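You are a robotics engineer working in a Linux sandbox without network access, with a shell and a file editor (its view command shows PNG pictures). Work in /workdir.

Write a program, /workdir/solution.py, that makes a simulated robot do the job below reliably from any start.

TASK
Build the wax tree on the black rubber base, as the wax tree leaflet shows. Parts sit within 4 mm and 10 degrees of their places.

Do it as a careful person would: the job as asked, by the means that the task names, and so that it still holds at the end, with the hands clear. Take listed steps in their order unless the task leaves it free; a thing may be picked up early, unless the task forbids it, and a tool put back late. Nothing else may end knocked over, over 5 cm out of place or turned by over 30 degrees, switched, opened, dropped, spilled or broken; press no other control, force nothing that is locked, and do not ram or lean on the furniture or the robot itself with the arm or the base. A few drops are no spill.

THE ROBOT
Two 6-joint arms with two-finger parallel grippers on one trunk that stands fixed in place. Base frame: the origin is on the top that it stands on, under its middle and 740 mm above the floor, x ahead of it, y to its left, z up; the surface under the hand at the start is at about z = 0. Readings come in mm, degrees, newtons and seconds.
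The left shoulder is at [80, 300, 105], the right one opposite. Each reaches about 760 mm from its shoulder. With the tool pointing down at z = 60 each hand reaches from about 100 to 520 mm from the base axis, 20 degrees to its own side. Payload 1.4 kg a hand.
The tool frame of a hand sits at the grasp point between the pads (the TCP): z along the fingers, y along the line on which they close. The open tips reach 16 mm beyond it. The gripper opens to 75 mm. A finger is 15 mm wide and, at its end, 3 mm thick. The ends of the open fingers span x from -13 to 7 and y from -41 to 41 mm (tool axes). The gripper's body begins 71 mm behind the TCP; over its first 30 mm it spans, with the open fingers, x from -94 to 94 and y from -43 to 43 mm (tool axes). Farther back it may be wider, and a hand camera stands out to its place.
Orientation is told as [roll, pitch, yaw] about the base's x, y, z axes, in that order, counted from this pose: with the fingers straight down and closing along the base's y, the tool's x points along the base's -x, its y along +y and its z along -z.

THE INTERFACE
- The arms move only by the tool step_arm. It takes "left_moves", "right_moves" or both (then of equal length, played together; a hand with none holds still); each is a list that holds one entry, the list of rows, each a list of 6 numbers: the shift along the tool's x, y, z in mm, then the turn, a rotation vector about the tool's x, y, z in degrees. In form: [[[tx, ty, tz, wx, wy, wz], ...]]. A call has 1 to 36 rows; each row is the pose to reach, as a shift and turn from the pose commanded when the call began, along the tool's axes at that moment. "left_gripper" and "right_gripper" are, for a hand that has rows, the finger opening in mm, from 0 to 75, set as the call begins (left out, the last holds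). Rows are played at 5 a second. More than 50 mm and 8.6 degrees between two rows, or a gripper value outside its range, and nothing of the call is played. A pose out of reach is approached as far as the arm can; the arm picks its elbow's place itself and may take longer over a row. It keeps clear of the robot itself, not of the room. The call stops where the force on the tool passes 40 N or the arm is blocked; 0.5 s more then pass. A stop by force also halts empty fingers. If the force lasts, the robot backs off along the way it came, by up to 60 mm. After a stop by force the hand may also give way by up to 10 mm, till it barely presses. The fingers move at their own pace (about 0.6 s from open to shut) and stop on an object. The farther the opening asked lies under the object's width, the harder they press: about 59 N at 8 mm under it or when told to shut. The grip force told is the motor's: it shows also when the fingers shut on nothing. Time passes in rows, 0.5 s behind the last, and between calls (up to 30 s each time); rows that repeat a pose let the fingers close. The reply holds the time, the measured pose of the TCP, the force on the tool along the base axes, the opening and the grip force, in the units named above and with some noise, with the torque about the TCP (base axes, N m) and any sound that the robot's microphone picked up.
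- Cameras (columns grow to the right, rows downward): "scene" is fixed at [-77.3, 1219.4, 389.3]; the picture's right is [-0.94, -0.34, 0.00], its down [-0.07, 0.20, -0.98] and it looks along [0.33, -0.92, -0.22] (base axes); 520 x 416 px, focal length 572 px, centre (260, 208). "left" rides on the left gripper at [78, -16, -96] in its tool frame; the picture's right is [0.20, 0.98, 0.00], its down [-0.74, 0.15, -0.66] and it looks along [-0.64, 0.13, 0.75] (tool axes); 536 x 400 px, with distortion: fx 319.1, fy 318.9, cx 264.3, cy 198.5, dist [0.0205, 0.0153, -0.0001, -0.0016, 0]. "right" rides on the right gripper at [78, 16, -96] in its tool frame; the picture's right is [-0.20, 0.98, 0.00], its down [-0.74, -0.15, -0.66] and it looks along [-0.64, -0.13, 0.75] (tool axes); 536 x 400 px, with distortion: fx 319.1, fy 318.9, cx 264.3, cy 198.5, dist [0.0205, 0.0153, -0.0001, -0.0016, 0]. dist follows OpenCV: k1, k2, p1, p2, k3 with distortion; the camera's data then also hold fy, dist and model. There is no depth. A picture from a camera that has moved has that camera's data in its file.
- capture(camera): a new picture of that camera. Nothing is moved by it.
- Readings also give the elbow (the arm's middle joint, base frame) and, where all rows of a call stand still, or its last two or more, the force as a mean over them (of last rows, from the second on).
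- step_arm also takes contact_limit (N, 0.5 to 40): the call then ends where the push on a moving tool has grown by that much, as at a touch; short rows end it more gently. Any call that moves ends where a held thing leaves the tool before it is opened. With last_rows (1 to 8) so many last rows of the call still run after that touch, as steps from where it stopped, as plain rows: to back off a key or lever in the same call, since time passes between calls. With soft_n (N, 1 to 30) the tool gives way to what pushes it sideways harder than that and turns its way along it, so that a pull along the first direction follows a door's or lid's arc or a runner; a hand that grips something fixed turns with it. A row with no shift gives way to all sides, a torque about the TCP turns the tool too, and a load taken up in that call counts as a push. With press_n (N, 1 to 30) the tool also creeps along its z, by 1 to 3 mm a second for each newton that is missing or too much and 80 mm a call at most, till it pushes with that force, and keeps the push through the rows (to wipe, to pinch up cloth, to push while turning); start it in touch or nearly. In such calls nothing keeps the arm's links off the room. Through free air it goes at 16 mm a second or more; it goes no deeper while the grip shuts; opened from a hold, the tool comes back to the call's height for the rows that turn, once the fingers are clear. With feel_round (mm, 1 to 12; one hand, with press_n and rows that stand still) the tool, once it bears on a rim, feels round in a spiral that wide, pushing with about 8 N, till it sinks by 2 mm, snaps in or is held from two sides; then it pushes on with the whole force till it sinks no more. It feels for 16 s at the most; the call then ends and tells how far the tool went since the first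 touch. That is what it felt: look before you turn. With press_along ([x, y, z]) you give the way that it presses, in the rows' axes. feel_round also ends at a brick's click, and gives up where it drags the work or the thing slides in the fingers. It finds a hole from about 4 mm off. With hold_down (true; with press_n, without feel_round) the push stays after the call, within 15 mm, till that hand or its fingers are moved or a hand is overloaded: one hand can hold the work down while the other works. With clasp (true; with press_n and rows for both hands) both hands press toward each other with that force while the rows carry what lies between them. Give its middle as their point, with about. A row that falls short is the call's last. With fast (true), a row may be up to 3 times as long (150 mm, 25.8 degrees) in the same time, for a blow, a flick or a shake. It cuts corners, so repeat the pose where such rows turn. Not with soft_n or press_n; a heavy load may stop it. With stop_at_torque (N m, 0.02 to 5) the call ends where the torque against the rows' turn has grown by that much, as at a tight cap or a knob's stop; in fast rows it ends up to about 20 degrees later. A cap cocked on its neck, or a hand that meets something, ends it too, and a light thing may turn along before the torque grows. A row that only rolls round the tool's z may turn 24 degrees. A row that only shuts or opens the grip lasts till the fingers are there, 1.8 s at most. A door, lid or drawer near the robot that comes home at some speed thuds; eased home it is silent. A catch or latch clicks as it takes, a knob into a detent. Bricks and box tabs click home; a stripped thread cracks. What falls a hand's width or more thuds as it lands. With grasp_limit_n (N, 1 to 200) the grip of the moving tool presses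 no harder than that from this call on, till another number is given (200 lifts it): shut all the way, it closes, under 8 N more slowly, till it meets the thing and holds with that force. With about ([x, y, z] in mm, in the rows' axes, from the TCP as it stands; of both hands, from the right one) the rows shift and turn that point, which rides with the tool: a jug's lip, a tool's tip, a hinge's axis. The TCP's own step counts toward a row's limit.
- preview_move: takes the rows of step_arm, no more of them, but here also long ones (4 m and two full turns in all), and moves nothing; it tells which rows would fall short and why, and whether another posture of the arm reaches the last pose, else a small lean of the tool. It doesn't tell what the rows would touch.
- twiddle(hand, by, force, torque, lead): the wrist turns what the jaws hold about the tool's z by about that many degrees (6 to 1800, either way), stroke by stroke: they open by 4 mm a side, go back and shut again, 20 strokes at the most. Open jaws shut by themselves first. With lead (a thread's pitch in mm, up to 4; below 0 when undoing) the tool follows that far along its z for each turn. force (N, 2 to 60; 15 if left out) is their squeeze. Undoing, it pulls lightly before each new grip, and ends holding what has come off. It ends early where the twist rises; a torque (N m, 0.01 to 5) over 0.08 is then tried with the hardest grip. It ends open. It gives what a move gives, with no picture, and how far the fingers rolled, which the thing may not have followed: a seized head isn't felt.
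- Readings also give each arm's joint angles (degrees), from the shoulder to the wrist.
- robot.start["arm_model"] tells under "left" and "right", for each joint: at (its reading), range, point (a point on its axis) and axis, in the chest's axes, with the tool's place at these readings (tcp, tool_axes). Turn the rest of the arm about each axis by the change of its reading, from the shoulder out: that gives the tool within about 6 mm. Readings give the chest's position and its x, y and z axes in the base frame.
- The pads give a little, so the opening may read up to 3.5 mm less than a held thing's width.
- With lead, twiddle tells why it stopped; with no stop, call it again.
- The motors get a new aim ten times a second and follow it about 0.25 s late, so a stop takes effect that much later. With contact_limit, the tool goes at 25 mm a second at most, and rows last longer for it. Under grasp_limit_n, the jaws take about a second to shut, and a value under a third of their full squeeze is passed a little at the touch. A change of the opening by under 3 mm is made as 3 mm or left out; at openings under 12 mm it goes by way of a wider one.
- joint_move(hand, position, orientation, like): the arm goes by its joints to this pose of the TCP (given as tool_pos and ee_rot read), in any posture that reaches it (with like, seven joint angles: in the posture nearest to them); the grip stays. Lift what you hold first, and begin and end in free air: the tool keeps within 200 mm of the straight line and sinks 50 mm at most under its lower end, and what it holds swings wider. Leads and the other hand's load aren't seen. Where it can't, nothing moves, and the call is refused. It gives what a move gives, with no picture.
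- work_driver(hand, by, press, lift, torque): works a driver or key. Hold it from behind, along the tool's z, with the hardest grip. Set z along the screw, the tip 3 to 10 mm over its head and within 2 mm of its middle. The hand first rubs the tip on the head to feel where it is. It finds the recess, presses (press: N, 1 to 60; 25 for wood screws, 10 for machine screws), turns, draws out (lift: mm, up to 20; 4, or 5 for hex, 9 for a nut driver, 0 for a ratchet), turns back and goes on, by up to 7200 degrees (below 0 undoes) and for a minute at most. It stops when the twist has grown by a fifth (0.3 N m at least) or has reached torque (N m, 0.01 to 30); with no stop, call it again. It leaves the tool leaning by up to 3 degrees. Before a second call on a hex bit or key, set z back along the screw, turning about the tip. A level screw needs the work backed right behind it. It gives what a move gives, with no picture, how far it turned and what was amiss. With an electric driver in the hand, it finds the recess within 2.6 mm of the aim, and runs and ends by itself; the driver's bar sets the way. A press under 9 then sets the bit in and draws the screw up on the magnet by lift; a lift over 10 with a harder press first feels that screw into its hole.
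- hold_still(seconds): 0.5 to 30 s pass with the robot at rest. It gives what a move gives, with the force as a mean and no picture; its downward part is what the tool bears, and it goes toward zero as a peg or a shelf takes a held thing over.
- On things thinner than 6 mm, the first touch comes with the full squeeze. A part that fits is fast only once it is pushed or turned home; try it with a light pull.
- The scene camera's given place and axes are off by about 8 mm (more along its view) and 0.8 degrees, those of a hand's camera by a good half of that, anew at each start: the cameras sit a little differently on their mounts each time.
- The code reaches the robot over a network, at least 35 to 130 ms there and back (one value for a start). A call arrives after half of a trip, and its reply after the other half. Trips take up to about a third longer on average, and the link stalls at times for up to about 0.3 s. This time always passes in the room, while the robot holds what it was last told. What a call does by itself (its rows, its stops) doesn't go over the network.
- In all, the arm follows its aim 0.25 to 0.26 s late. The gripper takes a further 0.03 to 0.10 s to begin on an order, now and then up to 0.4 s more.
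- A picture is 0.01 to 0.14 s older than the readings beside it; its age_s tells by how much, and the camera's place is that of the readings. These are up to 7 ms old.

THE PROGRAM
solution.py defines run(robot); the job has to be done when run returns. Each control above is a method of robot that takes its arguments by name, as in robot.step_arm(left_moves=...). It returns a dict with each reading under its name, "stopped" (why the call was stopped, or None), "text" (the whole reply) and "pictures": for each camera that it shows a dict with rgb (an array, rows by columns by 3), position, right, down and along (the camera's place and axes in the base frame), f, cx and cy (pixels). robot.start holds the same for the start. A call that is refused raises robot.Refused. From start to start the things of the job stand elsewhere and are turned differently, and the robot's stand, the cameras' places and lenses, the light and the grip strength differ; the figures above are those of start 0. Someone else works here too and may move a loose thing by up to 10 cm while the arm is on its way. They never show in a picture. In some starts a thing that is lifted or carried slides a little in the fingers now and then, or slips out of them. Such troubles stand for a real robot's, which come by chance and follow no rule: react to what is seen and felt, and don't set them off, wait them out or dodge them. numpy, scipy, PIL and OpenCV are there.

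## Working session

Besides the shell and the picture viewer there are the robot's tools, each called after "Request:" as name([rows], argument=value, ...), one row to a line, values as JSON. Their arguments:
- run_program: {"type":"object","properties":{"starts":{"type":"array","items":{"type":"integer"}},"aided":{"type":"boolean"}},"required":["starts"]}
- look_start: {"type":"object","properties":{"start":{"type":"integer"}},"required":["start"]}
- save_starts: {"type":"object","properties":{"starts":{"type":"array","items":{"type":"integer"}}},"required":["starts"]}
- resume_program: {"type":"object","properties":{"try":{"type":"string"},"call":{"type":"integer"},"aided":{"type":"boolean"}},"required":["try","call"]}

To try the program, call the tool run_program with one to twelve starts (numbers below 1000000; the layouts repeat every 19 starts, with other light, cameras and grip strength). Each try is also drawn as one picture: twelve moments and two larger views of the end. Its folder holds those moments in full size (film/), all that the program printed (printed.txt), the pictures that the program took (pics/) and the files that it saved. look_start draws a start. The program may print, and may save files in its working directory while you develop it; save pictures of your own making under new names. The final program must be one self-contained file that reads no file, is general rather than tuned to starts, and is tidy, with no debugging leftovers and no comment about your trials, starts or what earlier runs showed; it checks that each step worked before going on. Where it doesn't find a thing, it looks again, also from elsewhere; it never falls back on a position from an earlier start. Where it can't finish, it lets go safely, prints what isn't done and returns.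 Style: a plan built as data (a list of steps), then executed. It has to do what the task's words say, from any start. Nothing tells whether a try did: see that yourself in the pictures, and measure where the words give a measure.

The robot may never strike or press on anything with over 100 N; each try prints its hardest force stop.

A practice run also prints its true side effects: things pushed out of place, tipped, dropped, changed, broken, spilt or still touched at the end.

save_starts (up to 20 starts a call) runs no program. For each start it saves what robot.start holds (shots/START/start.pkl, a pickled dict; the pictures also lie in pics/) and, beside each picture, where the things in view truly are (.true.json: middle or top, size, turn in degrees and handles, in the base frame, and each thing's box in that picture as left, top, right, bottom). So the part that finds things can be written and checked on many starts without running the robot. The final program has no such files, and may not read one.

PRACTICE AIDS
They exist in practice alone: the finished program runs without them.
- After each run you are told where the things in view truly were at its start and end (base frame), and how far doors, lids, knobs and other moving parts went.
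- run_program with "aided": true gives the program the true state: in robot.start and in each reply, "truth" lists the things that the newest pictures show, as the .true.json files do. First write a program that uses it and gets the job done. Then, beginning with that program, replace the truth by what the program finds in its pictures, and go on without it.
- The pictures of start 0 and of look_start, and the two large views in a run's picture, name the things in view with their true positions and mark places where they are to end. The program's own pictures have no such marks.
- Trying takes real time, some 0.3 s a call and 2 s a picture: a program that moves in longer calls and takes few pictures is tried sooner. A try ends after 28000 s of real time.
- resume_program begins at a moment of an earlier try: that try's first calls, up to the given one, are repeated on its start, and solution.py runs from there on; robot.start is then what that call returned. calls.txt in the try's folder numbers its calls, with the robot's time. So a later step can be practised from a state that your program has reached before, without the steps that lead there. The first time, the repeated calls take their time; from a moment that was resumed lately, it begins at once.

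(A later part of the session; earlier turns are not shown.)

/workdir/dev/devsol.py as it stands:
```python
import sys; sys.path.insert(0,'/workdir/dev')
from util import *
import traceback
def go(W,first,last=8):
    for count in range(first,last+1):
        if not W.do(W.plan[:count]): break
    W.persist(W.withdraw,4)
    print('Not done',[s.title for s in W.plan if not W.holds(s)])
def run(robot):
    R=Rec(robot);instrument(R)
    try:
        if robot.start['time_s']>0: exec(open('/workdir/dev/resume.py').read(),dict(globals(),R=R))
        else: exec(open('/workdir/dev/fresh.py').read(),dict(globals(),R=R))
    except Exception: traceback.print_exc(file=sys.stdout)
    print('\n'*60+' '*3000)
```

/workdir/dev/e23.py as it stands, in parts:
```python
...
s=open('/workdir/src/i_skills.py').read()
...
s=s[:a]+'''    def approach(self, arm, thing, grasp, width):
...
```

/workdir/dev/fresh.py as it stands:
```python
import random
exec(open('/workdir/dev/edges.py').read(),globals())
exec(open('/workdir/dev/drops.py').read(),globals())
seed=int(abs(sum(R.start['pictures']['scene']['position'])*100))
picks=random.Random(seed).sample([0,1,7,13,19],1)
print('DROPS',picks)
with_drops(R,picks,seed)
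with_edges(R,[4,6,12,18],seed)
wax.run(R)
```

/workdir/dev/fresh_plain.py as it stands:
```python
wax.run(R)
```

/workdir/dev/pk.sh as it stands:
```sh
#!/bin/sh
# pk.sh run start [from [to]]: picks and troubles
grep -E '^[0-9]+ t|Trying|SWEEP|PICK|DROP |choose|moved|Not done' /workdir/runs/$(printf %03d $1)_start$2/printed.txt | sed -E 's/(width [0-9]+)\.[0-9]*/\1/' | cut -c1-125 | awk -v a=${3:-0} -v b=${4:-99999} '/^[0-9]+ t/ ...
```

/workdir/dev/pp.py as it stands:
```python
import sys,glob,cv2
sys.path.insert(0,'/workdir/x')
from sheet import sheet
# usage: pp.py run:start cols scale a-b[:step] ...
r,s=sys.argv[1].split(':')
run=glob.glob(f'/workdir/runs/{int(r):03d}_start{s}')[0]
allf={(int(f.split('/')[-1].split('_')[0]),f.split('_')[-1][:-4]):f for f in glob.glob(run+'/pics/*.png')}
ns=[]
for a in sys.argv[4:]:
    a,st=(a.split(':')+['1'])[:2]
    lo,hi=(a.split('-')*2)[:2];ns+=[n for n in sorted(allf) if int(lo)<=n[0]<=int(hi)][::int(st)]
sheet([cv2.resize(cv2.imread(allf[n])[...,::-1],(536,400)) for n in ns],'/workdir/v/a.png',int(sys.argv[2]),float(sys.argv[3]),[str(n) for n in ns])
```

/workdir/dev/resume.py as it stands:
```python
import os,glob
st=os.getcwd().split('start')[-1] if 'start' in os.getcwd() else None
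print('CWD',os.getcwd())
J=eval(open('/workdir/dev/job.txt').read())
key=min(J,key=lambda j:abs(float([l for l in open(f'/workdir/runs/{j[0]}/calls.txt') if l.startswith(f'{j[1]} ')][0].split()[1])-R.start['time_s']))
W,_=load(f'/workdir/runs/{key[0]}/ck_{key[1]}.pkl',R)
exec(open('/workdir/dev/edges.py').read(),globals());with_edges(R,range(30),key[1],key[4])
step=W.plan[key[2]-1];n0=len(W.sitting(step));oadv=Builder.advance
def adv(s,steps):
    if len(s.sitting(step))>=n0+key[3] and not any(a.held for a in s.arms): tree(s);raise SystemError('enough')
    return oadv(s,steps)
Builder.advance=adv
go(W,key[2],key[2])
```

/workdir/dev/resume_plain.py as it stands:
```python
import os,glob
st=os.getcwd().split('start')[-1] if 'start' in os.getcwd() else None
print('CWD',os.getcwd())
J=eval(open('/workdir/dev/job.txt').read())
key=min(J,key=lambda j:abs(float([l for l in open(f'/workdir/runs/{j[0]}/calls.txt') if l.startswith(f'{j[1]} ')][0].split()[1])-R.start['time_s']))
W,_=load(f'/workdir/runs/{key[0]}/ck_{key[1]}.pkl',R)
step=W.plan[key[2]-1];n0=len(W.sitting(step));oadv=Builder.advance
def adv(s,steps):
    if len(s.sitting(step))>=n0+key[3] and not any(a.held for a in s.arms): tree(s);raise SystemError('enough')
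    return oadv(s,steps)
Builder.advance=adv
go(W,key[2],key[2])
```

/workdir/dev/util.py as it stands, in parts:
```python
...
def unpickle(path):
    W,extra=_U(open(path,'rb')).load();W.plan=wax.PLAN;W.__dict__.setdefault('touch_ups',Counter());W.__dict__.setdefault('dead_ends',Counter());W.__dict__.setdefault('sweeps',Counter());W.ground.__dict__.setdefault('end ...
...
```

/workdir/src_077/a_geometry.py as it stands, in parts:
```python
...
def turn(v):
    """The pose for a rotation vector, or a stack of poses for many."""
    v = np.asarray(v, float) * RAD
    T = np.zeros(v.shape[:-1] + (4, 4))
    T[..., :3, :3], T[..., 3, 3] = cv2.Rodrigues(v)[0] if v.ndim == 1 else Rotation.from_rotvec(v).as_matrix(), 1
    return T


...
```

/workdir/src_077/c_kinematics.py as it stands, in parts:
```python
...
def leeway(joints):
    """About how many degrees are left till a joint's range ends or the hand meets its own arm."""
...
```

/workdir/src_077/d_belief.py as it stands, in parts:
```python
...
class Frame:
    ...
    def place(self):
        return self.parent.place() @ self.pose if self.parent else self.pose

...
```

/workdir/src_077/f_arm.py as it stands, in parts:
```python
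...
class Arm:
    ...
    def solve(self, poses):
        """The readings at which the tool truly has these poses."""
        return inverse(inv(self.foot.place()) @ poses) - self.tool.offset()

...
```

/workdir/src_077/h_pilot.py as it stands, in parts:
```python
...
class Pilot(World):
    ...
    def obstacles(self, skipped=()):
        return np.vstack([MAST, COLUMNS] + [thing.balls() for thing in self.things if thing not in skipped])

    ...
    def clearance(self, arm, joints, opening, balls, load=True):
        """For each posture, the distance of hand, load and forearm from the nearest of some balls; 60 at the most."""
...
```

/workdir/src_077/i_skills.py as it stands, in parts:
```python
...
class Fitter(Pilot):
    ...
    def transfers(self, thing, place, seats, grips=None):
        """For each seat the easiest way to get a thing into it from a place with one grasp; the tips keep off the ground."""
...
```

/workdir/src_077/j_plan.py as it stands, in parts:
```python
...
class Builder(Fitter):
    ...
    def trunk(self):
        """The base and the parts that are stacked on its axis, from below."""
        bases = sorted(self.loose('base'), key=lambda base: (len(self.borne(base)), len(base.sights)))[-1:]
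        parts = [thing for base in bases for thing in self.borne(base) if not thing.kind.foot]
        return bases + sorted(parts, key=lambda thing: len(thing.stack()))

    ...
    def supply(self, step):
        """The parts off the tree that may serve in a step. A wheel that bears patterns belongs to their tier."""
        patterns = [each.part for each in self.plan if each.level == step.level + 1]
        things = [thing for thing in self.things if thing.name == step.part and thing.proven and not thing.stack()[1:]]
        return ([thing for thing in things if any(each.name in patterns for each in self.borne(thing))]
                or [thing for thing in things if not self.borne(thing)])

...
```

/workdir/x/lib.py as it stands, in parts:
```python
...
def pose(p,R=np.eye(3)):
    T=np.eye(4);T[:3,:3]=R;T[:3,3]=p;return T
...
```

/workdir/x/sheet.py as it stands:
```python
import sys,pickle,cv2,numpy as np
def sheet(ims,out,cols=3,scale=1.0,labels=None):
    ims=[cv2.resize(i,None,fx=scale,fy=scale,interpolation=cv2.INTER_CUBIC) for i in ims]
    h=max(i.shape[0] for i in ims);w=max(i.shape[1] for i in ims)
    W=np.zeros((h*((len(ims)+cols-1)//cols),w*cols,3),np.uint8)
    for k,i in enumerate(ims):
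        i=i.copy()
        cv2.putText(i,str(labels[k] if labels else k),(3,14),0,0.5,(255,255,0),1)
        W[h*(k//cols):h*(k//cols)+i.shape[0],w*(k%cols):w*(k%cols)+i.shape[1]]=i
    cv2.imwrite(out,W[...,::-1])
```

View /workdir/runs/077_start173/film.png

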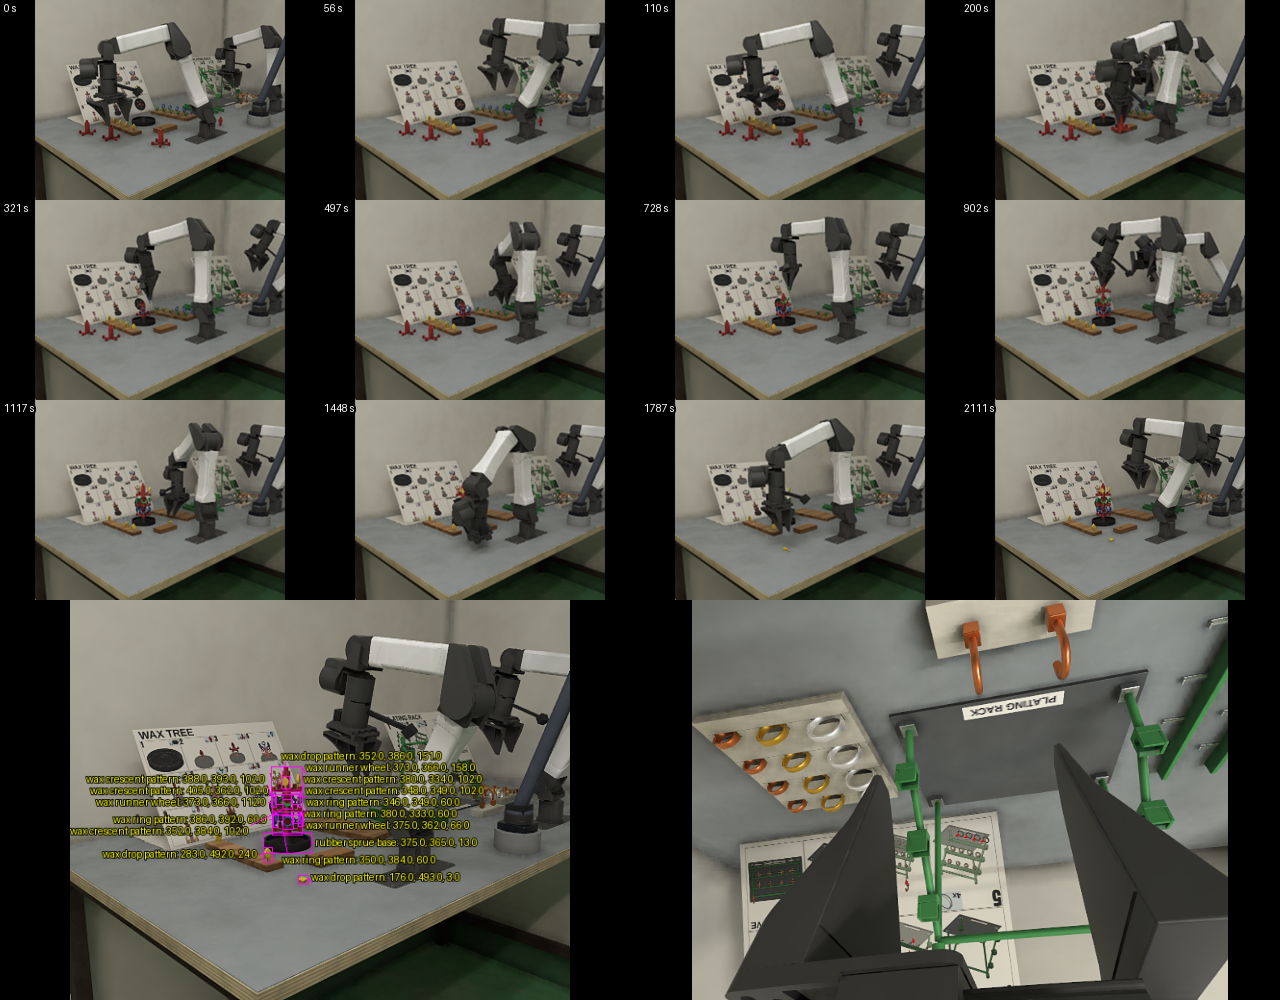

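```bash
cd /workdir && cp dev/fresh.py dev/fresh_edge.py; cp dev/resume.py dev/resume_edge.py; cp dev/fresh_plain.py dev/fresh.py; cp dev/resume_plain.py dev/resume.py; cp dev/devsol.py solution.py; cat dev/util.py; awk 'NR>880 && NR<1120' runs/077_start173/calls.txt | cut -c1-110 | grep -v capture | head -150
```

```text
import sys,pickle,time,re
sys.path.insert(0,'/workdir/x');sys.path.insert(0,'/workdir/dev')
import wax
from wax import *
from sheet import sheet
np.set_printoptions(precision=2,suppress=True,linewidth=200)
def overlay(W,arm,pic,sc=2,gamma=.8):
    im=cv2.resize((255*(pic.rgb.clip(0,255)/255)**gamma).astype(np.uint8),None,fx=sc,fy=sc,interpolation=cv2.INTER_CUBIC)
    hands,things=W.solids(arm)
    for t,s in list(things.items())+[(None,h) for h in hands]:
        P,N=pic.contour(s,W.hiding(arm,t) if t else [])
        c=(255,128,0) if t is None else (255,0,255) if t.misses else (0,255,255) if t.proven else (255,255,255)
        for u in((pic.pixels(carry(s.pose,P))+.5)*sc).astype(int): im[u[1],u[0]]=c;im[u[1],u[0]-1]=c
    return im[::-1,::-1].copy()
def desc(t):
    T=t.place();return f"{t.name}({T[0,3]:.1f},{T[1,3]:.1f},{T[2,3]:.1f} y{heading(T[:3,0]):.0f} l{lean(T):.1f} e{len(t.sights)} m{len(t.misses)})"
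class Rec:
    """robot proxy that counts calls and logs replies"""
    def __init__(s,robot):
        s._r=robot;s.start=robot.start;s.Refused=robot.Refused;s.n=0;s.last=robot.start;s.log=[];s.t0=time.time();s.truth=None;s.where={}
    def __getattr__(s,name):
        if name.startswith('_'): raise AttributeError(name)
        def f(**k):
            s.n+=1;r=getattr(s._r,name)(**k)
            if name!='capture': s.last=r
            else: s.truth=r.get('truth')
            ex={a:b for a,b in r.items() if not a.startswith(('left','right','chest','truth','pictures','text','time_s')) and b}
            if ex: print('   !!',s.n,name,ex)
            tx=[l for l in r['text'].splitlines() if not l.startswith(('left_','right_','chest','time_s','truth'))]
            key=re.sub(r'[-0-9.]','',str(tx)[:150])
            if tx and name=='step_arm' and (key not in s.where or 'short' in key): print('   !!',s.n,str(tx)[:400]);s.where[key]=1
            for t in r.get('truth') or []:
                if 'base' in t['name'] or 'board' in t['name']:
                    p=np.array(t['centre']);q=s.where.get(t['name'],p)
                    if norm(p-q)>1.9: print('   !! moved',s.n,t['name'],q,p)
                    s.where[t['name']]=p
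            return r
        return f
    def __getstate__(s): return {'n':s.n}
def snap(W,arm,tag):
    cv2.imwrite(f'o_{W.robot.n:04d}_{arm.side[0]}_{tag}.jpg',overlay(W,arm,W.lastpic)[...,::-1],[1,92])
_cap=World.capture
def cap(s,arm):
    World.lastpic=_cap(s,arm);return World.lastpic
World.capture=cap
def save(W,extra=None):
    pickle.dump((W,extra),open(f'ck_{W.robot.n}.pkl','wb'));print('CHECKPOINT',W.robot.n)
class _Any(tuple):
    def __new__(c,*a): return tuple.__new__(c,a)
class _U(pickle.Unpickler):
    def find_class(s,m,n): return _Any if n=='Step' else super().find_class(m,n)
def unpickle(path):
    W,extra=_U(open(path,'rb')).load();W.plan=wax.PLAN;W.__dict__.setdefault('touch_ups',Counter());W.__dict__.setdefault('dead_ends',Counter());W.__dict__.setdefault('sweeps',Counter());W.ground.__dict__.setdefault('end',370);W.__dict__.setdefault('detours',Counter());W.__dict__.setdefault('reopened',set());[(a.__dict__.setdefault('trail',[]),a.__dict__.setdefault('strays',np.zeros(6))) for a in W.arms];W.arms[0].mate,W.arms[1].mate=W.arms[::-1];return W,extra
def load(path,R):
    W,extra=unpickle(path);R.n=W.robot.n;W.robot=R
    for a in W.arms: a.robot=R
    return W,extra
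def tree(W):
    o=[]
    for st in PLAN:
        sit=sorted(W.sitting(st).items(),key=lambda p:heading(p[1].pose[:3,3]))
        if sit: o.append(st.part[:2]+' '+' '.join((lambda f:f"{f.twist:+.0f}/{f.tilt:.0f}"+(f"(b{f.beside:.1f} h{f.height:.1f})" if max(f.beside,abs(f.height))>1.5 else ''))(seat.offset(t))+'?'*len(t.misses) for t,seat in sit))
    print('TREE',' | '.join(o))
def instrument(R,every=True):
    ol=World.look;oln=World.learn;ot=World.track;notes=[]
    def learn(s,rates,fit,floor):
        o=oln(s,rates,fit,floor);notes.append(f'{fit.share:.2f}/{fit.count}/{o[1]:.0f}');return o
    def track(s,p,arm,t,*a):
        M,H=t.seen_from(arm.camera);sg=np.sqrt(np.linalg.eigvalsh((H@s.belief.spread@H.T)[:2,:2])[-1])
        n=len(notes);r=ot(s,p,arm,t,*a)
        if len(notes)>n and t.kind.foot and sg>5: notes[-1]+=f'~{sg:.0f}'
        if len(notes)>n: notes[-1]=t.name[:2]+('*' if t.parent and not isinstance(t.parent,Thing) else '')+notes[-1]
        elif r is False: notes.append(t.name[:2]+'MISS')
        return r
    def look(s,arm,explore=False,steady=()):
        notes.clear();before=list(s.things);seen=ol(s,arm,explore,steady)
        o=f"{R.n} t{R.last['time_s']} look {arm.side[0]} "+' '.join(notes)
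        new=[desc(t) for t in s.things if t not in before];lost=[desc(t) for t in before if t not in s.things]
        if new:o+=f' NEW {new}'
        if lost:o+=f' LOST {lost}'
        print(o)
        f=getattr(World,'focus',None)
        if f and f[0] in s.things:
            t,seat=f;M,H=t.seen_from(seat.parent);print('      in seat',six_of(inv(seat.place())@t.place()),'sd',np.sqrt(np.diag(H@s.belief.spread@H.T))[:3],'on',six_of(seat.parent.place()) if seat.parent else '')
        if every: snap(s,arm,'')
        back=inv(arm.camera.place())
        pickle.dump(dict(n=R.n,truth=R.truth,side=arm.side,cam=arm.camera.place(),tools=[(back@a.tool.place(),a.opening) for a in s.arms],things=[(t.name,back@t.place(),seen.get(t),len(t.misses)) for t in s.things]),open('looks.pkl','ab'))
        return seen
    World.look=look;World.learn=learn;World.track=track
    on=Arm.nudge;og=Arm.glide;ogr=Arm.grip;op=Arm.play;om=Arm.mend;osk=Arm.sink;opr=Arm.press;oput=Fitter.put
    def nudge(a,c):
        q=a.joints;tag[0]='nudge';on(a,c);print('      nudge',c,'got',a.joints-q)
    def glide(a,g,*b,**k):
        tag[0]='glide'
        try: og(a,g,*b,**k)
        finally: print('      glide',a.side,g.round(),'err',a.joints-g,a.tool.place()[:3,3].round(),'F',a.force)
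    def mend(a,g,r):
        print('      error',r@(g-a.joints));return om(a,g,r)
    def grip(a,*b,**k):
        tag[0]='grip';ogr(a,*b,**k);print('      grip',b,a.opening,R.last[a.side+'_gripper_force'])
    def sink(a,p,d):
        q=a.joints;tag[0]='sink';osk(a,p,d);print(f'      SINK {d:.1f}',a.joints-q,'F',a.force)
    def press(a,g,p,f):
        q=a.joints;tag[0]='press';opr(a,g,p,f);print('      PRESS',f,g-q,'got',a.joints-q,'F',R.log[-2]['F'])
    def play(a,rows,*b,**k):
        e=dict(n=R.n,side=a.side,tag=tag[0],q0=a.joints,aim0=a.aim,rows=np.vstack(rows),held=a.held and a.held.name)
        op(a,rows,*b,**k);e.update(q1=a.joints,F=a.force);R.log.append(e);pickle.dump(e,open('moves.pkl','ab'))
    def put(s,arm,seat,*b):
        World.focus=(arm.held,seat)
        try: return oput(s,arm,seat,*b)
        finally: World.focus=None
    opick=Fitter.approach;oadv=Builder.advance
    def pick(s,arm,t,g,w,*a):
        print('PICK',R.n,arm.side,desc(t),'width',w,'tilt %.0f'%((180-lean(g))*-np.sign(g[2,0])));opick(s,arm,t,g,w,*a)
    def advance(s,step):
        save(s);tree(s)
        return oadv(s,step)
    ost=Fitter.straighten
    def straighten(s,arm,t,g,w,seat):
        print('STRAIGHTEN',R.n,t.name,np.array(seat.offset(t)))
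        World.focus=(t,seat)
        try: ost(s,arm,t,g,w,seat)
        finally: World.focus=None;print('STRAIGHTENED',R.n,t.name,np.array(seat.offset(t)))
    Fitter.straighten=straighten
    ors=World.respin
    def respin(s,p,t,*a):
        q=t.pose;r=ors(s,p,t,*a)
        if r: print('RESPIN',R.n,t.name,six_of(inv(q)@t.pose)[3:])
        return r
    World.respin=respin
    opk=Fitter.pick
    def pk(s,arm,t,g,w): opk(s,arm,t,g,w);print('in hand',six_of(t.pose@g))
    Fitter.pick=pk
    och=Builder.choose
    def choose(s,*a):
        t=time.time();r=och(s,*a);print('choose cost %.0f'%r.cost,'relay' if r.seat and not r.seat.parent else '','%.1f s'%(time.time()-t));return r
    Builder.choose=choose
    osw=Fitter.sweep
    def sweep(s,t):
        t0=time.time();b=min(s.strokes(t),key=lambda k:k[0],default=None)
        print('   !! SWEEP',R.n,desc(t),b and (round(b[0]) if b[0]<1e9 else 'inf',b[1].side,b[2][:3,3].round(),b[3][:3,3].round(),round(180-lean(b[2]))),'%.1f s'%(time.time()-t0))
        return osw(s,t)
    Fitter.sweep=sweep
    Fitter.approach=pick;Builder.advance=advance
    tag=[''];Arm.nudge=nudge;Arm.glide=glide;Arm.grip=grip;Arm.play=play;Arm.mend=mend;Arm.sink=sink;Arm.press=press;Fitter.put=put
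def records(path):
    f=open(path,'rb')
    while True:
        try: yield pickle.load(f)
        except EOFError: return

882 1090.2 s step_arm
884 1091.9 s step_arm
885 1093.7 s step_arm
887 1096.2 s step_arm
889 1098.4 s step_arm
890 1100.2 s step_arm
892 1102.5 s step_arm
893 1103.5 s step_arm
894 1104.6 s step_arm
895 1106.4 s step_arm
896 1108.4 s step_arm
898 1115.1 s step_arm
900 1117.0 s step_arm
902 1119.6 s step_arm
904 1121.3 s step_arm
906 1122.9 s step_arm
908 1124.6 s step_arm
910 1126.3 s step_arm
912 1128.0 s step_arm
914 1129.7 s step_arm
915 1131.2 s step_arm
917 1133.7 s step_arm
919 1135.9 s step_arm
920 1137.7 s step_arm
922 1140.0 s step_arm
923 1141.0 s step_arm
924 1142.1 s step_arm
925 1143.9 s step_arm
926 1145.9 s step_arm
928 1152.5 s step_arm
930 1154.4 s step_arm
932 1156.9 s step_arm
934 1158.6 s step_arm
936 1160.2 s step_arm
938 1161.9 s step_arm
940 1163.6 s step_arm
942 1165.3 s step_arm
944 1167.0 s step_arm
945 1168.5 s step_arm
947 1171.0 s step_arm
949 1173.2 s step_arm
950 1175.0 s step_arm
952 1177.3 s step_arm
953 1178.3 s step_arm
954 1179.4 s step_arm
955 1181.2 s step_arm
956 1183.2 s step_arm
958 1189.8 s step_arm
960 1191.7 s step_arm
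962 1194.2 s step_arm
964 1195.9 s step_arm
966 1197.5 s step_arm
968 1199.2 s step_arm
970 1200.9 s step_arm
972 1202.7 s step_arm
974 1204.3 s step_arm
975 1205.7 s step_arm
977 1208.2 s step_arm
979 1210.4 s step_arm
980 1212.2 s step_arm
982 1214.5 s step_arm
983 1215.4 s step_arm
984 1216.6 s step_arm
985 1218.4 s step_arm
986 1220.4 s step_arm
988 1227.4 s step_arm
989 1229.5 s step_arm
991 1231.4 s step_arm
993 1234.0 s step_arm
995 1235.7 s step_arm
997 1237.4 s step_arm
999 1239.8 s step_arm
1001 1242.4 s step_arm
1002 1246.1 s step_arm
1003 1249.1 s step_arm
1004 1251.1 s step_arm
1006 1253.8 s step_arm
1007 1258.2 s step_arm
1008 1262.3 s step_arm
1011 1264.4 s step_arm
1014 1266.3 s step_arm
1017 1267.6 s step_arm
1020 1268.9 s step_arm
1023 1270.2 s step_arm
1026 1272.0 s step_arm
1029 1273.3 s step_arm
1030 1274.3 s step_arm
1033 1276.8 s step_arm
1036 1281.3 s step_arm
1037 1285.6 s step_arm
1039 1287.5 s step_arm
1041 1289.1 s step_arm
1043 1290.8 s step_arm
1045 1292.5 s step_arm
1047 1295.0 s step_arm
1049 1297.5 s step_arm
1052 1298.7 s step_arm
1053 1299.5 s joint_move
1055 1300.4 s joint_move
1057 1305.3 s step_arm
1058 1309.7 s step_arm
1059 1311.7 s step_arm
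1060 1317.6 s step_arm
1061 1323.2 s step_arm
1063 1325.5 s step_arm
1064 1326.5 s step_arm
1065 1327.6 s step_arm
1066 1329.4 s step_arm
1067 1331.4 s step_arm
1069 1334.2 s step_arm
1070 1339.2 s step_arm
1072 1342.7 s step_arm
1074 1351.6 s step_arm
1075 1353.8 s step_arm
1077 1355.7 s step_arm
1079 1358.3 s step_arm
1081 1360.0 s step_arm
1083 1361.7 s step_arm
1085 1363.4 s step_arm
1087 1365.1 s step_arm
1089 1366.9 s step_arm
1091 1368.6 s step_arm
1092 1370.2 s step_arm
1094 1372.7 s step_arm
1096 1375.5 s step_arm
1097 1379.1 s step_arm
1099 1381.4 s step_arm
1100 1382.3 s step_arm
1101 1383.5 s step_arm
1102 1385.3 s step_arm
1103 1387.3 s step_arm
1105 1394.5 s step_arm
1107 1396.5 s step_arm
1109 1399.1 s step_arm
1111 1400.8 s step_arm
1113 1402.5 s step_arm
1115 1404.1 s step_arm
1117 1405.6 s step_arm
1119 1408.1 s step_arm
```

Request:
run_program(starts=[173], aided=true)

```text
start 173: the program ran to its end; ended at 1275 s after 1001 calls; force stops 0; side effects: none; picture: runs/078_start173/film.png
truly, at the start (base frame, mm): rubber sprue base middle [375.0, 365.0, 13.0], turned 49.0 degrees; wax sprue button middle [103.0, 146.0, 21.0], turned 23.0 degrees; wax runner wheel middle [120.0, 492.0, 29.0], turned 6.0 degrees; wax ring pattern middle [282.0, 132.0, 24.0], turned -83.0 degrees; wax ring pattern middle [327.0, 137.0, 24.0], turned -83.0 degrees; wax ring pattern middle [373.0, 143.0, 24.0], turned -83.0 degrees; wax ring pattern middle [419.0, 148.0, 24.0], turned -83.0 degrees; wax ring pattern middle [464.0, 153.0, 24.0], turned -83.0 degrees; wax runner wheel middle [295.0, 592.0, 29.0], turned -88.0 degrees; wax crescent pattern middle [276.0, 182.0, 20.0], turned -83.0 degrees; wax crescent pattern middle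 [322.0, 187.0, 20.0], turned -83.0 degrees; wax crescent pattern middle [367.0, 192.0, 20.0], turned -83.0 degrees; wax crescent pattern middle [413.0, 198.0, 20.0], turned -83.0 degrees; wax crescent pattern middle [459.0, 203.0, 20.0], turned -83.0 degrees; wax runner wheel middle [416.0, 628.0, 29.0], turned -83.0 degrees; wax drop pattern middle [283.0, 492.0, 24.0], turned -90.0 degrees
truly, at the end (base frame, mm): rubber sprue base middle [375.0, 365.0, 13.0], turned 49.0 degrees; wax runner wheel middle [375.0, 362.0, 66.0], turned 9.0 degrees; wax ring pattern middle [388.0, 393.0, 60.0], turned -29.0 degrees; wax ring pattern middle [379.0, 335.0, 60.0], turned 11.0 degrees; wax ring pattern middle [346.0, 351.0, 60.0], turned -63.0 degrees; wax ring pattern middle [353.0, 387.0, 60.0], turned 45.0 degrees; wax runner wheel middle [372.0, 367.0, 112.0], turned -135.0 degrees; wax crescent pattern middle [405.0, 360.0, 102.0], turned 81.0 degrees; wax crescent pattern middle [388.0, 393.0, 102.0], turned -25.0 degrees; wax crescent pattern middle [346.0, 351.0, 102.0], turned -62.0 degrees; wax crescent pattern middle [352.0, 387.0, 102.0], turned 47.0 degrees; wax crescent pattern middle [379.0, 334.0, 102.0], turned 12.0 degrees; wax runner wheel middle [372.0, 367.0, 158.0], turned -134.0 degrees; wax drop pattern middle [388.0, 393.0, 151.0], turned 157.0 degrees; wax drop pattern middle [352.0, 386.0, 151.0], turned -132.0 degrees; wax drop pattern middle [405.0, 361.0, 151.0], turned 81.0 degrees
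```

```bash
cd /workdir && sh dev/pk.sh 78 173; ls runs/077_start173/pics | sed -n '700,720p'; awk '{t=$2; if (t-p>4.5) print $0, t-p; p=t}' runs/077_start173/calls.txt | sed -n '60,200p' | tr '\n' ';'
```

```text
PICK 61 left button(94.9,139.1,-0.0 y0 l0.0 e3 m0) width 19 tilt 10 6 0.2
PICK 119 left wheel(115.4,487.3,0.0 y41 l0.1 e2 m0) width 19 tilt 20 4 2.7
PICK 169 left ring(457.4,143.1,5.1 y96 l0.6 e5 m0) width 6 tilt 25 10 0.1
PICK 216 left ring(411.8,137.9,5.1 y96 l0.5 e7 m0) width 6 tilt 25 9 0.1
PICK 272 left ring(366.6,132.8,5.0 y97 l0.4 e10 m0) width 6 tilt 25 8 0.1
PICK 312 left ring(275.0,122.7,4.9 y96 l0.1 e10 m0) width 6 tilt 25 8 0.0
PICK 357 left ring(320.8,127.8,5.0 y96 l0.2 e12 m0) width 6 tilt 25 7 0.0
PICK 401 left wheel(294.5,584.0,-0.0 y20 l0.1 e9 m0) width 19 tilt 25 5 0.2
PICK 452 left crescent(406.9,187.7,4.9 y96 l0.4 e11 m0) width 6 tilt 10 12 0.1
PICK 498 left crescent(452.6,192.6,4.9 y96 l0.3 e9 m0) width 6 tilt 25 12 0.1
PICK 544 left crescent(361.1,182.6,5.0 y96 l0.4 e13 m0) width 6 tilt 10 12 0.1
PICK 588 left crescent(269.6,172.4,5.0 y97 l0.2 e9 m0) width 6 tilt 30 10 0.0
PICK 637 left crescent(315.5,177.5,5.0 y96 l0.3 e11 m0) width 6 tilt 20 10 0.0
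PICK 683 left wheel(415.7,618.4,-0.0 y25 l0.1 e9 m0) width 19 tilt 30 10 0.1
PICK 722 left drop(417.7,481.9,5.0 y90 l0.2 e5 m0) width 6 tilt -15 26 0.1
PICK 766 left drop(371.6,481.9,5.0 y89 l0.6 e8 m0) width 6 tilt -15 23 0.1
PICK 814 left drop(325.5,482.4,5.0 y90 l0.4 e11 m0) width 17 tilt 30 33 0.0
PICK 857 left drop(463.5,481.4,5.1 y89 l0.2 e9 m0) width 6 tilt 30 12 0.0
PICK 902 left drop(279.3,482.9,4.9 y90 l0.1 e10 m0) width 6 tilt 30 9 0.0
PICK 945 left star(236.4,58.1,-0.0 y137 l0.3 e8 m0) width 7 tilt 30 6 0.0
178_left.png
179_right.json
179_right.png
182_left.json
182_left.png
183_right.json
183_right.png
186_left.json
186_left.png
187_right.json
187_right.png
189_left.json
189_left.png
190_right.json
190_right.png
199_left.json
199_left.png
201_left.json
201_left.png
203_left.json
203_left.png
1334 1724.3 s step_arm 5.6;1340 1744.4 s step_arm 13.6;1361 1767.5 s step_arm 4.7;1362 1772.3 s step_arm 4.8;1370 1787.0 s step_arm 6.5;1391 1813.5 s step_arm 7;1400 1832.8 s step_arm 9.3;1401 1837.6 s step_arm 4.8;1430 1872.7 s step_arm 6.2;1460 1909.9 s step_arm 6.7;1490 1946.0 s step_arm 6.3;1519 1982.3 s step_arm 9.1;1520 1986.9 s step_arm 4.6;1546 2016.1 s step_arm 8.1;1547 2021.3 s step_arm 5.2;1559 2044.2 s step_arm 5.7;1563 2060.8 s step_arm 12.5;1585 2086.3 s step_arm 5;1586 2093.4 s step_arm 7.1;1594 2109.3 s step_arm 7.6;
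```

```bash
cd /workdir && python dev/pp.py 77:173 8 0.4 700-1100:6
```

```text
(no output)
```

View /workdir/v/a.png

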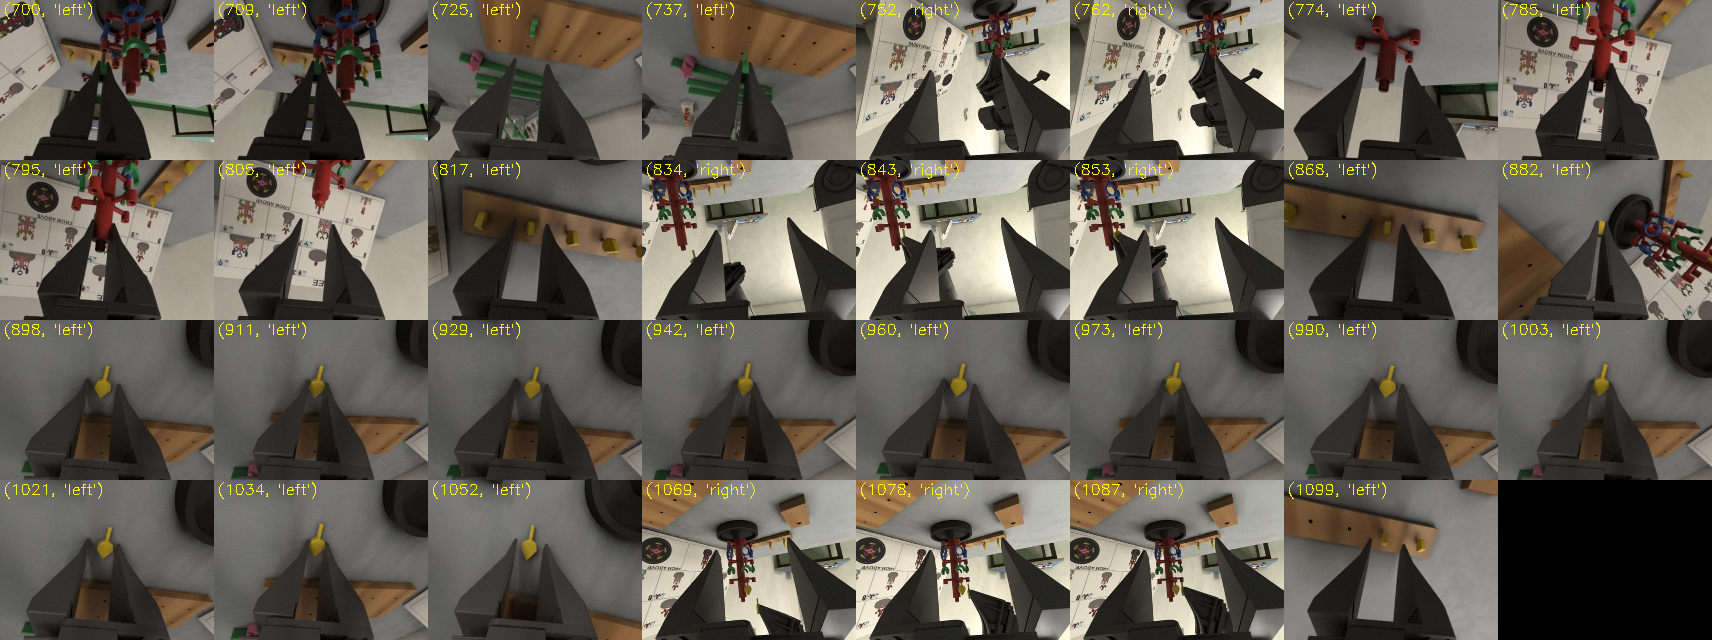

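```bash
cd /workdir && ls runs/078_start173/ | grep ck_ | tr '\n' ' '; cat > dev/t173.py <<'EOF'
from util import *
import glob
for ck in (722,766,814,857):
    W,_=unpickle(f'/workdir/runs/078_start173/ck_{ck}.pkl')
    step=W.plan[6]
    w1=W.trunk()[2]
    p0=w1.pose
    for dy in (-3,0,3,6):
        w1.pose=p0@turn(dy*Z)
        print('ck',ck,'dyaw',dy)
        things=W.supply(step)
        free=W.free(step)
        print('   seats',[tuple(s.place()[:2,3].round()) for s in free])
        for t in things:
            row=W.transfers(t,t.place(),free)
            o=[]
            for r in row:
                if r.cost<np.inf:
                    q=r.arm.solve(r.seat.place()@r.grasp)
                    cl=W.clearance(r.arm,q[None],r.width+12,W.obstacles([t]),False)[0]
                    o.append(f'{r.cost:4.0f}{r.arm.side[0]} w{r.width:2d} lw{leeway(q):4.1f} cl{cl:4.1f}')
                else: o.append(' '*23)
            print('   ',t.pose[:2,3].round(),' | '.join(o))
EOF
cd dev && OMP_NUM_THREADS=1 python t173.py
```

```text
ck_119.pkl ck_169.pkl ck_216.pkl ck_272.pkl ck_312.pkl ck_357.pkl ck_401.pkl ck_452.pkl ck_498.pkl ck_544.pkl ck_588.pkl ck_61.pkl ck_637.pkl ck_683.pkl ck_722.pkl ck_766.pkl ck_814.pkl ck_857.pkl ck_902.pkl ck_945.pkl ck_995.pkl ck 722 dyaw -3
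   seats [(np.float64(384.0), np.float64(382.0)), (np.float64(348.0), np.float64(378.0)), (np.float64(341.0), np.float64(342.0)), (np.float64(373.0), np.float64(324.0)), (np.float64(400.0), np.float64(349.0))]
    [279. 483.]    9l w 6 lw25.0 cl 5.6 |    8l w 6 lw30.6 cl 5.6 |   11l w 6 lw 7.1 cl 5.5 |    8l w 6 lw35.3 cl 5.6 |   11l w 6 lw 9.2 cl 5.6
    [326. 483.]   31l w17 lw19.8 cl10.8 |   31l w17 lw14.4 cl 9.7 |   19l w 6 lw 5.8 cl 5.3 |                         |   20l w 6 lw 5.6 cl 5.3
    [372. 482.]   31l w17 lw23.9 cl 9.2 |   31l w17 lw14.4 cl 9.7 |   22l w 6 lw 6.8 cl 5.3 |                         |   22l w 6 lw 7.4 cl 5.3
    [418. 482.]   32l w17 lw23.9 cl 9.2 |   32l w17 lw14.4 cl 9.7 |   26l w 6 lw 6.8 cl 5.3 |                         |   27l w 6 lw 7.4 cl 5.3
    [464. 482.]   13l w 6 lw25.0 cl 5.6 |   12l w 6 lw30.6 cl 5.6 |   15l w 6 lw 7.1 cl 5.6 |   12l w 6 lw35.3 cl 5.6 |   15l w 6 lw10.3 cl 5.6
ck 722 dyaw 0
   seats [(np.float64(383.0), np.float64(383.0)), (np.float64(347.0), np.float64(376.0)), (np.float64(342.0), np.float64(340.0)), (np.float64(375.0), np.float64(324.0)), (np.float64(400.0), np.float64(350.0))]
    [279. 483.]    9l w 6 lw26.3 cl 5.6 |    8l w 6 lw29.6 cl 5.6 |   10l w 6 lw 9.1 cl 5.6 |    8l w 6 lw35.2 cl 5.6 |   12l w 6 lw 7.3 cl 5.6
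    [326. 483.]   31l w17 lw18.7 cl10.8 |   31l w17 lw16.2 cl 9.7 |   19l w 6 lw 6.4 cl 5.3 |                         |   21l w 6 lw 4.8 cl 5.3
    [372. 482.]   31l w17 lw22.4 cl 9.2 |   31l w17 lw16.2 cl 9.7 |   21l w 6 lw 7.7 cl 5.3 |                         |   23l w 6 lw 6.4 cl 5.3
    [418. 482.]   32l w17 lw22.4 cl 9.2 |   32l w17 lw16.2 cl 9.7 |   26l w 6 lw 7.7 cl 5.3 |                         |   28l w 6 lw 6.4 cl 5.3
    [464. 482.]   13l w 6 lw26.3 cl 5.6 |   12l w 6 lw29.6 cl 5.6 |   14l w 6 lw 9.1 cl 5.6 |   12l w 6 lw35.2 cl 5.6 |   16l w 6 lw 8.0 cl 5.6
ck 722 dyaw 3
   seats [(np.float64(382.0), np.float64(383.0)), (np.float64(346.0), np.float64(375.0)), (np.float64(343.0), np.float64(339.0)), (np.float64(376.0), np.float64(325.0)), (np.float64(400.0), np.float64(352.0))]
    [279. 483.]    9l w 6 lw27.5 cl 5.6 |    8l w 6 lw28.4 cl 5.6 |   10l w 6 lw11.0 cl 5.6 |    8l w 6 lw35.0 cl 5.6 |   14l w 6 lw 5.4 cl 5.6
    [326. 483.]   31l w17 lw20.9 cl 9.2 |   30l w17 lw17.9 cl 9.7 |   18l w 6 lw 7.0 cl 5.3 |   53l w17 lw 4.1 cl 4.3 |   22l w 6 lw 4.1 cl 5.3
    [372. 482.]   31l w17 lw20.9 cl 9.2 |   31l w17 lw17.9 cl 9.7 |   21l w 6 lw 8.5 cl 5.3 |   58l w17 lw 4.1 cl 4.3 |   24l w 6 lw 5.3 cl 5.3
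    [418. 482.]   32l w17 lw20.9 cl 9.2 |   32l w17 lw17.9 cl 9.7 |   25l w 6 lw 8.5 cl 5.3 |                         |   29l w 6 lw 5.3 cl 5.3
    [464. 482.]   13l w 6 lw27.5 cl 5.6 |   12l w 6 lw28.4 cl 5.6 |   14l w 6 lw11.0 cl 5.6 |   12l w 6 lw35.0 cl 5.6 |   18l w 6 lw 5.7 cl 5.6
ck 722 dyaw 6
   seats [(np.float64(380.0), np.float64(384.0)), (np.float64(345.0), np.float64(374.0)), (np.float64(344.0), np.float64(338.0)), (np.float64(378.0), np.float64(325.0)), (np.float64(400.0), np.float64(354.0))]
    [279. 483.]    9l w 6 lw28.6 cl 5.6 |    8l w 6 lw27.1 cl 5.6 |    9l w 6 lw13.0 cl 5.6 |    8l w 6 lw34.8 cl 5.6 |   23l w 6 lw 4.2 cl 5.3
    [326. 483.]   31l w17 lw19.3 cl 9.2 |   30l w17 lw19.6 cl 9.7 |   18l w 6 lw 7.6 cl 5.3 |   36l w17 lw 4.1 cl10.8 |   24l w 6 lw 4.2 cl 5.3
    [372. 482.]   31l w17 lw19.3 cl 9.2 |   31l w17 lw19.6 cl 9.7 |   20l w 6 lw 9.4 cl 5.3 |   37l w17 lw 4.1 cl10.8 |   25l w 6 lw 4.2 cl 5.3
    [418. 482.]   32l w17 lw19.3 cl 9.2 |   32l w17 lw19.6 cl 9.7 |   25l w 6 lw 9.4 cl 5.3 |   38l w17 lw 4.1 cl10.8 |   30l w 6 lw 4.2 cl 5.3
    [464. 482.]   13l w 6 lw28.6 cl 5.6 |   12l w 6 lw27.1 cl 5.6 |   13l w 6 lw13.0 cl 5.6 |   12l w 6 lw34.8 cl 5.6 |   33l w17 lw35.2 cl 9.2
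ck 766 dyaw -3
   seats [(np.float64(385.0), np.float64(382.0)), (np.float64(349.0), np.float64(378.0)), (np.float64(373.0), np.float64(325.0)), (np.float64(400.0), np.float64(349.0))]
    [279. 483.]    9l w 6 lw25.0 cl 5.6 |    8l w 6 lw30.9 cl 5.6 |    8l w 6 lw35.4 cl 5.6 |   11l w 6 lw 9.6 cl 5.6
    [326. 482.]   31l w17 lw20.1 cl10.8 |   33l w17 lw14.4 cl 6.3 |                         |   20l w 6 lw 5.8 cl 5.3
    [372. 482.]   31l w17 lw24.2 cl 9.2 |   34l w17 lw14.4 cl 6.3 |                         |   22l w 6 lw 7.6 cl 5.3
    [464. 482.]   13l w 6 lw25.0 cl 5.6 |   12l w 6 lw30.9 cl 5.6 |   12l w 6 lw35.4 cl 5.6 |   15l w 6 lw10.6 cl 5.6
ck 766 dyaw 0
   seats [(np.float64(383.0), np.float64(383.0)), (np.float64(347.0), np.float64(377.0)), (np.float64(375.0), np.float64(325.0)), (np.float64(400.0), np.float64(351.0))]
    [279. 483.]    9l w 6 lw26.3 cl 5.6 |    8l w 6 lw29.8 cl 5.6 |    8l w 6 lw35.4 cl 5.6 |   12l w 6 lw 7.6 cl 5.6
    [326. 482.]   31l w17 lw18.9 cl10.8 |   33l w17 lw16.2 cl 6.3 |                         |   21l w 6 lw 5.0 cl 5.3
    [372. 482.]   31l w17 lw22.7 cl 9.2 |   34l w17 lw16.2 cl 6.3 |                         |   23l w 6 lw 6.6 cl 5.3
    [464. 482.]   13l w 6 lw26.3 cl 5.6 |   12l w 6 lw29.8 cl 5.6 |   12l w 6 lw35.4 cl 5.6 |   16l w 6 lw 8.3 cl 5.6
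ck 766 dyaw 3
   seats [(np.float64(382.0), np.float64(384.0)), (np.float64(346.0), np.float64(376.0)), (np.float64(376.0), np.float64(325.0)), (np.float64(400.0), np.float64(352.0))]
    [279. 483.]    9l w 6 lw27.5 cl 5.6 |    8l w 6 lw28.7 cl 5.6 |    8l w 6 lw35.2 cl 5.6 |   13l w 6 lw 5.7 cl 5.6
    [326. 482.]   31l w17 lw21.2 cl 9.2 |   33l w17 lw17.9 cl 6.3 |   70l w17 lw 4.1 cl 3.3 |   22l w 6 lw 4.3 cl 5.3
    [372. 482.]   31l w17 lw21.2 cl 9.2 |   33l w17 lw17.9 cl 6.3 |   76l w17 lw 4.1 cl 3.3 |   24l w 6 lw 5.5 cl 5.3
    [464. 482.]   13l w 6 lw27.5 cl 5.6 |   12l w 6 lw28.7 cl 5.6 |   12l w 6 lw35.2 cl 5.6 |   17l w 6 lw 6.0 cl 5.6
ck 766 dyaw 6
   seats [(np.float64(380.0), np.float64(384.0)), (np.float64(345.0), np.float64(375.0)), (np.float64(378.0), np.float64(325.0)), (np.float64(401.0), np.float64(354.0))]
    [279. 483.]    9l w 6 lw28.7 cl 5.6 |    8l w 6 lw27.4 cl 5.6 |    8l w 6 lw34.9 cl 5.6 |   23l w 6 lw 4.4 cl 5.3
    [326. 482.]   31l w17 lw19.6 cl 9.2 |   33l w17 lw19.6 cl 6.3 |   46l w17 lw 4.1 cl 4.1 |   24l w 6 lw 4.4 cl 5.3
    [372. 482.]   31l w17 lw19.6 cl 9.2 |   33l w17 lw19.6 cl 6.3 |   46l w17 lw 4.1 cl 4.1 |   25l w 6 lw 4.4 cl 5.3
    [464. 482.]   13l w 6 lw28.7 cl 5.6 |   12l w 6 lw27.4 cl 5.6 |   12l w 6 lw34.9 cl 5.6 |   33l w17 lw35.3 cl 9.2
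ck 814 dyaw -3
   seats [(np.float64(385.0), np.float64(382.0)), (np.float64(348.0), np.float64(378.0)), (np.float64(373.0), np.float64(324.0))]
    [279. 483.]    9l w 6 lw24.9 cl 5.6 |    8l w 6 lw30.8 cl 5.6 |    8l w 6 lw35.4 cl 5.6
    [326. 482.]   37l w17 lw15.9 cl 4.7 |   34l w17 lw14.4 cl 6.1 |                        
    [464. 481.]   13l w 6 lw24.9 cl 5.6 |   12l w 6 lw30.8 cl 5.6 |   12l w 6 lw35.4 cl 5.6
ck 814 dyaw 0
   seats [(np.float64(383.0), np.float64(383.0)), (np.float64(347.0), np.float64(377.0)), (np.float64(375.0), np.float64(324.0))]
    [279. 483.]    9l w 6 lw26.3 cl 5.6 |    8l w 6 lw29.7 cl 5.6 |    8l w 6 lw35.3 cl 5.6
    [326. 482.]   37l w17 lw15.0 cl 4.7 |   33l w17 lw16.2 cl 6.1 |                        
    [464. 481.]   13l w 6 lw26.3 cl 5.6 |   12l w 6 lw29.7 cl 5.6 |   12l w 6 lw35.3 cl 5.6
ck 814 dyaw 3
   seats [(np.float64(382.0), np.float64(383.0)), (np.float64(346.0), np.float64(375.0)), (np.float64(376.0), np.float64(325.0))]
    [279. 483.]    9l w 6 lw27.5 cl 5.6 |    8l w 6 lw28.6 cl 5.6 |    8l w 6 lw35.2 cl 5.6
    [326. 482.]   37l w17 lw14.1 cl 4.7 |   33l w17 lw17.9 cl 6.1 |   83l w17 lw 4.1 cl 2.9
    [464. 481.]   13l w 6 lw27.5 cl 5.6 |   12l w 6 lw28.6 cl 5.6 |   12l w 6 lw35.2 cl 5.6
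ck 814 dyaw 6
   seats [(np.float64(380.0), np.float64(384.0)), (np.float64(345.0), np.float64(374.0)), (np.float64(378.0), np.float64(325.0))]
    [279. 483.]    9l w 6 lw28.7 cl 5.6 |    8l w 6 lw27.3 cl 5.6 |    8l w 6 lw34.9 cl 5.6
    [326. 482.]   38l w17 lw13.2 cl 4.7 |   33l w17 lw19.6 cl 6.1 |   48l w17 lw 4.1 cl 3.9
    [464. 481.]   13l w 6 lw28.7 cl 5.6 |   12l w 6 lw27.3 cl 5.6 |   12l w 6 lw34.9 cl 5.6
ck 857 dyaw -3
   seats [(np.float64(385.0), np.float64(382.0)), (np.float64(373.0), np.float64(324.0))]
    [279. 483.]    9l w 6 lw24.9 cl 5.6 |    8l w 6 lw35.3 cl 5.6
    [464. 481.]   13l w 6 lw24.9 cl 5.6 |   12l w 6 lw35.3 cl 5.6
ck 857 dyaw 0
   seats [(np.float64(383.0), np.float64(383.0)), (np.float64(375.0), np.float64(324.0))]
    [279. 483.]    9l w 6 lw26.2 cl 5.6 |    8l w 6 lw35.3 cl 5.6
    [464. 481.]   13l w 6 lw26.2 cl 5.6 |   12l w 6 lw35.3 cl 5.6
ck 857 dyaw 3
   seats [(np.float64(382.0), np.float64(383.0)), (np.float64(376.0), np.float64(325.0))]
    [279. 483.]    9l w 6 lw27.5 cl 5.6 |    8l w 6 lw35.1 cl 5.6
    [464. 481.]   13l w 6 lw27.5 cl 5.6 |   12l w 6 lw35.1 cl 5.6
ck 857 dyaw 6
   seats [(np.float64(380.0), np.float64(384.0)), (np.float64(378.0), np.float64(325.0))]
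    [279. 483.]    9l w 6 lw28.7 cl 5.6 |    8l w 6 lw34.9 cl 5.6
    [464. 481.]   13l w 6 lw28.7 cl 5.6 |   12l w 6 lw34.9 cl 5.6
```

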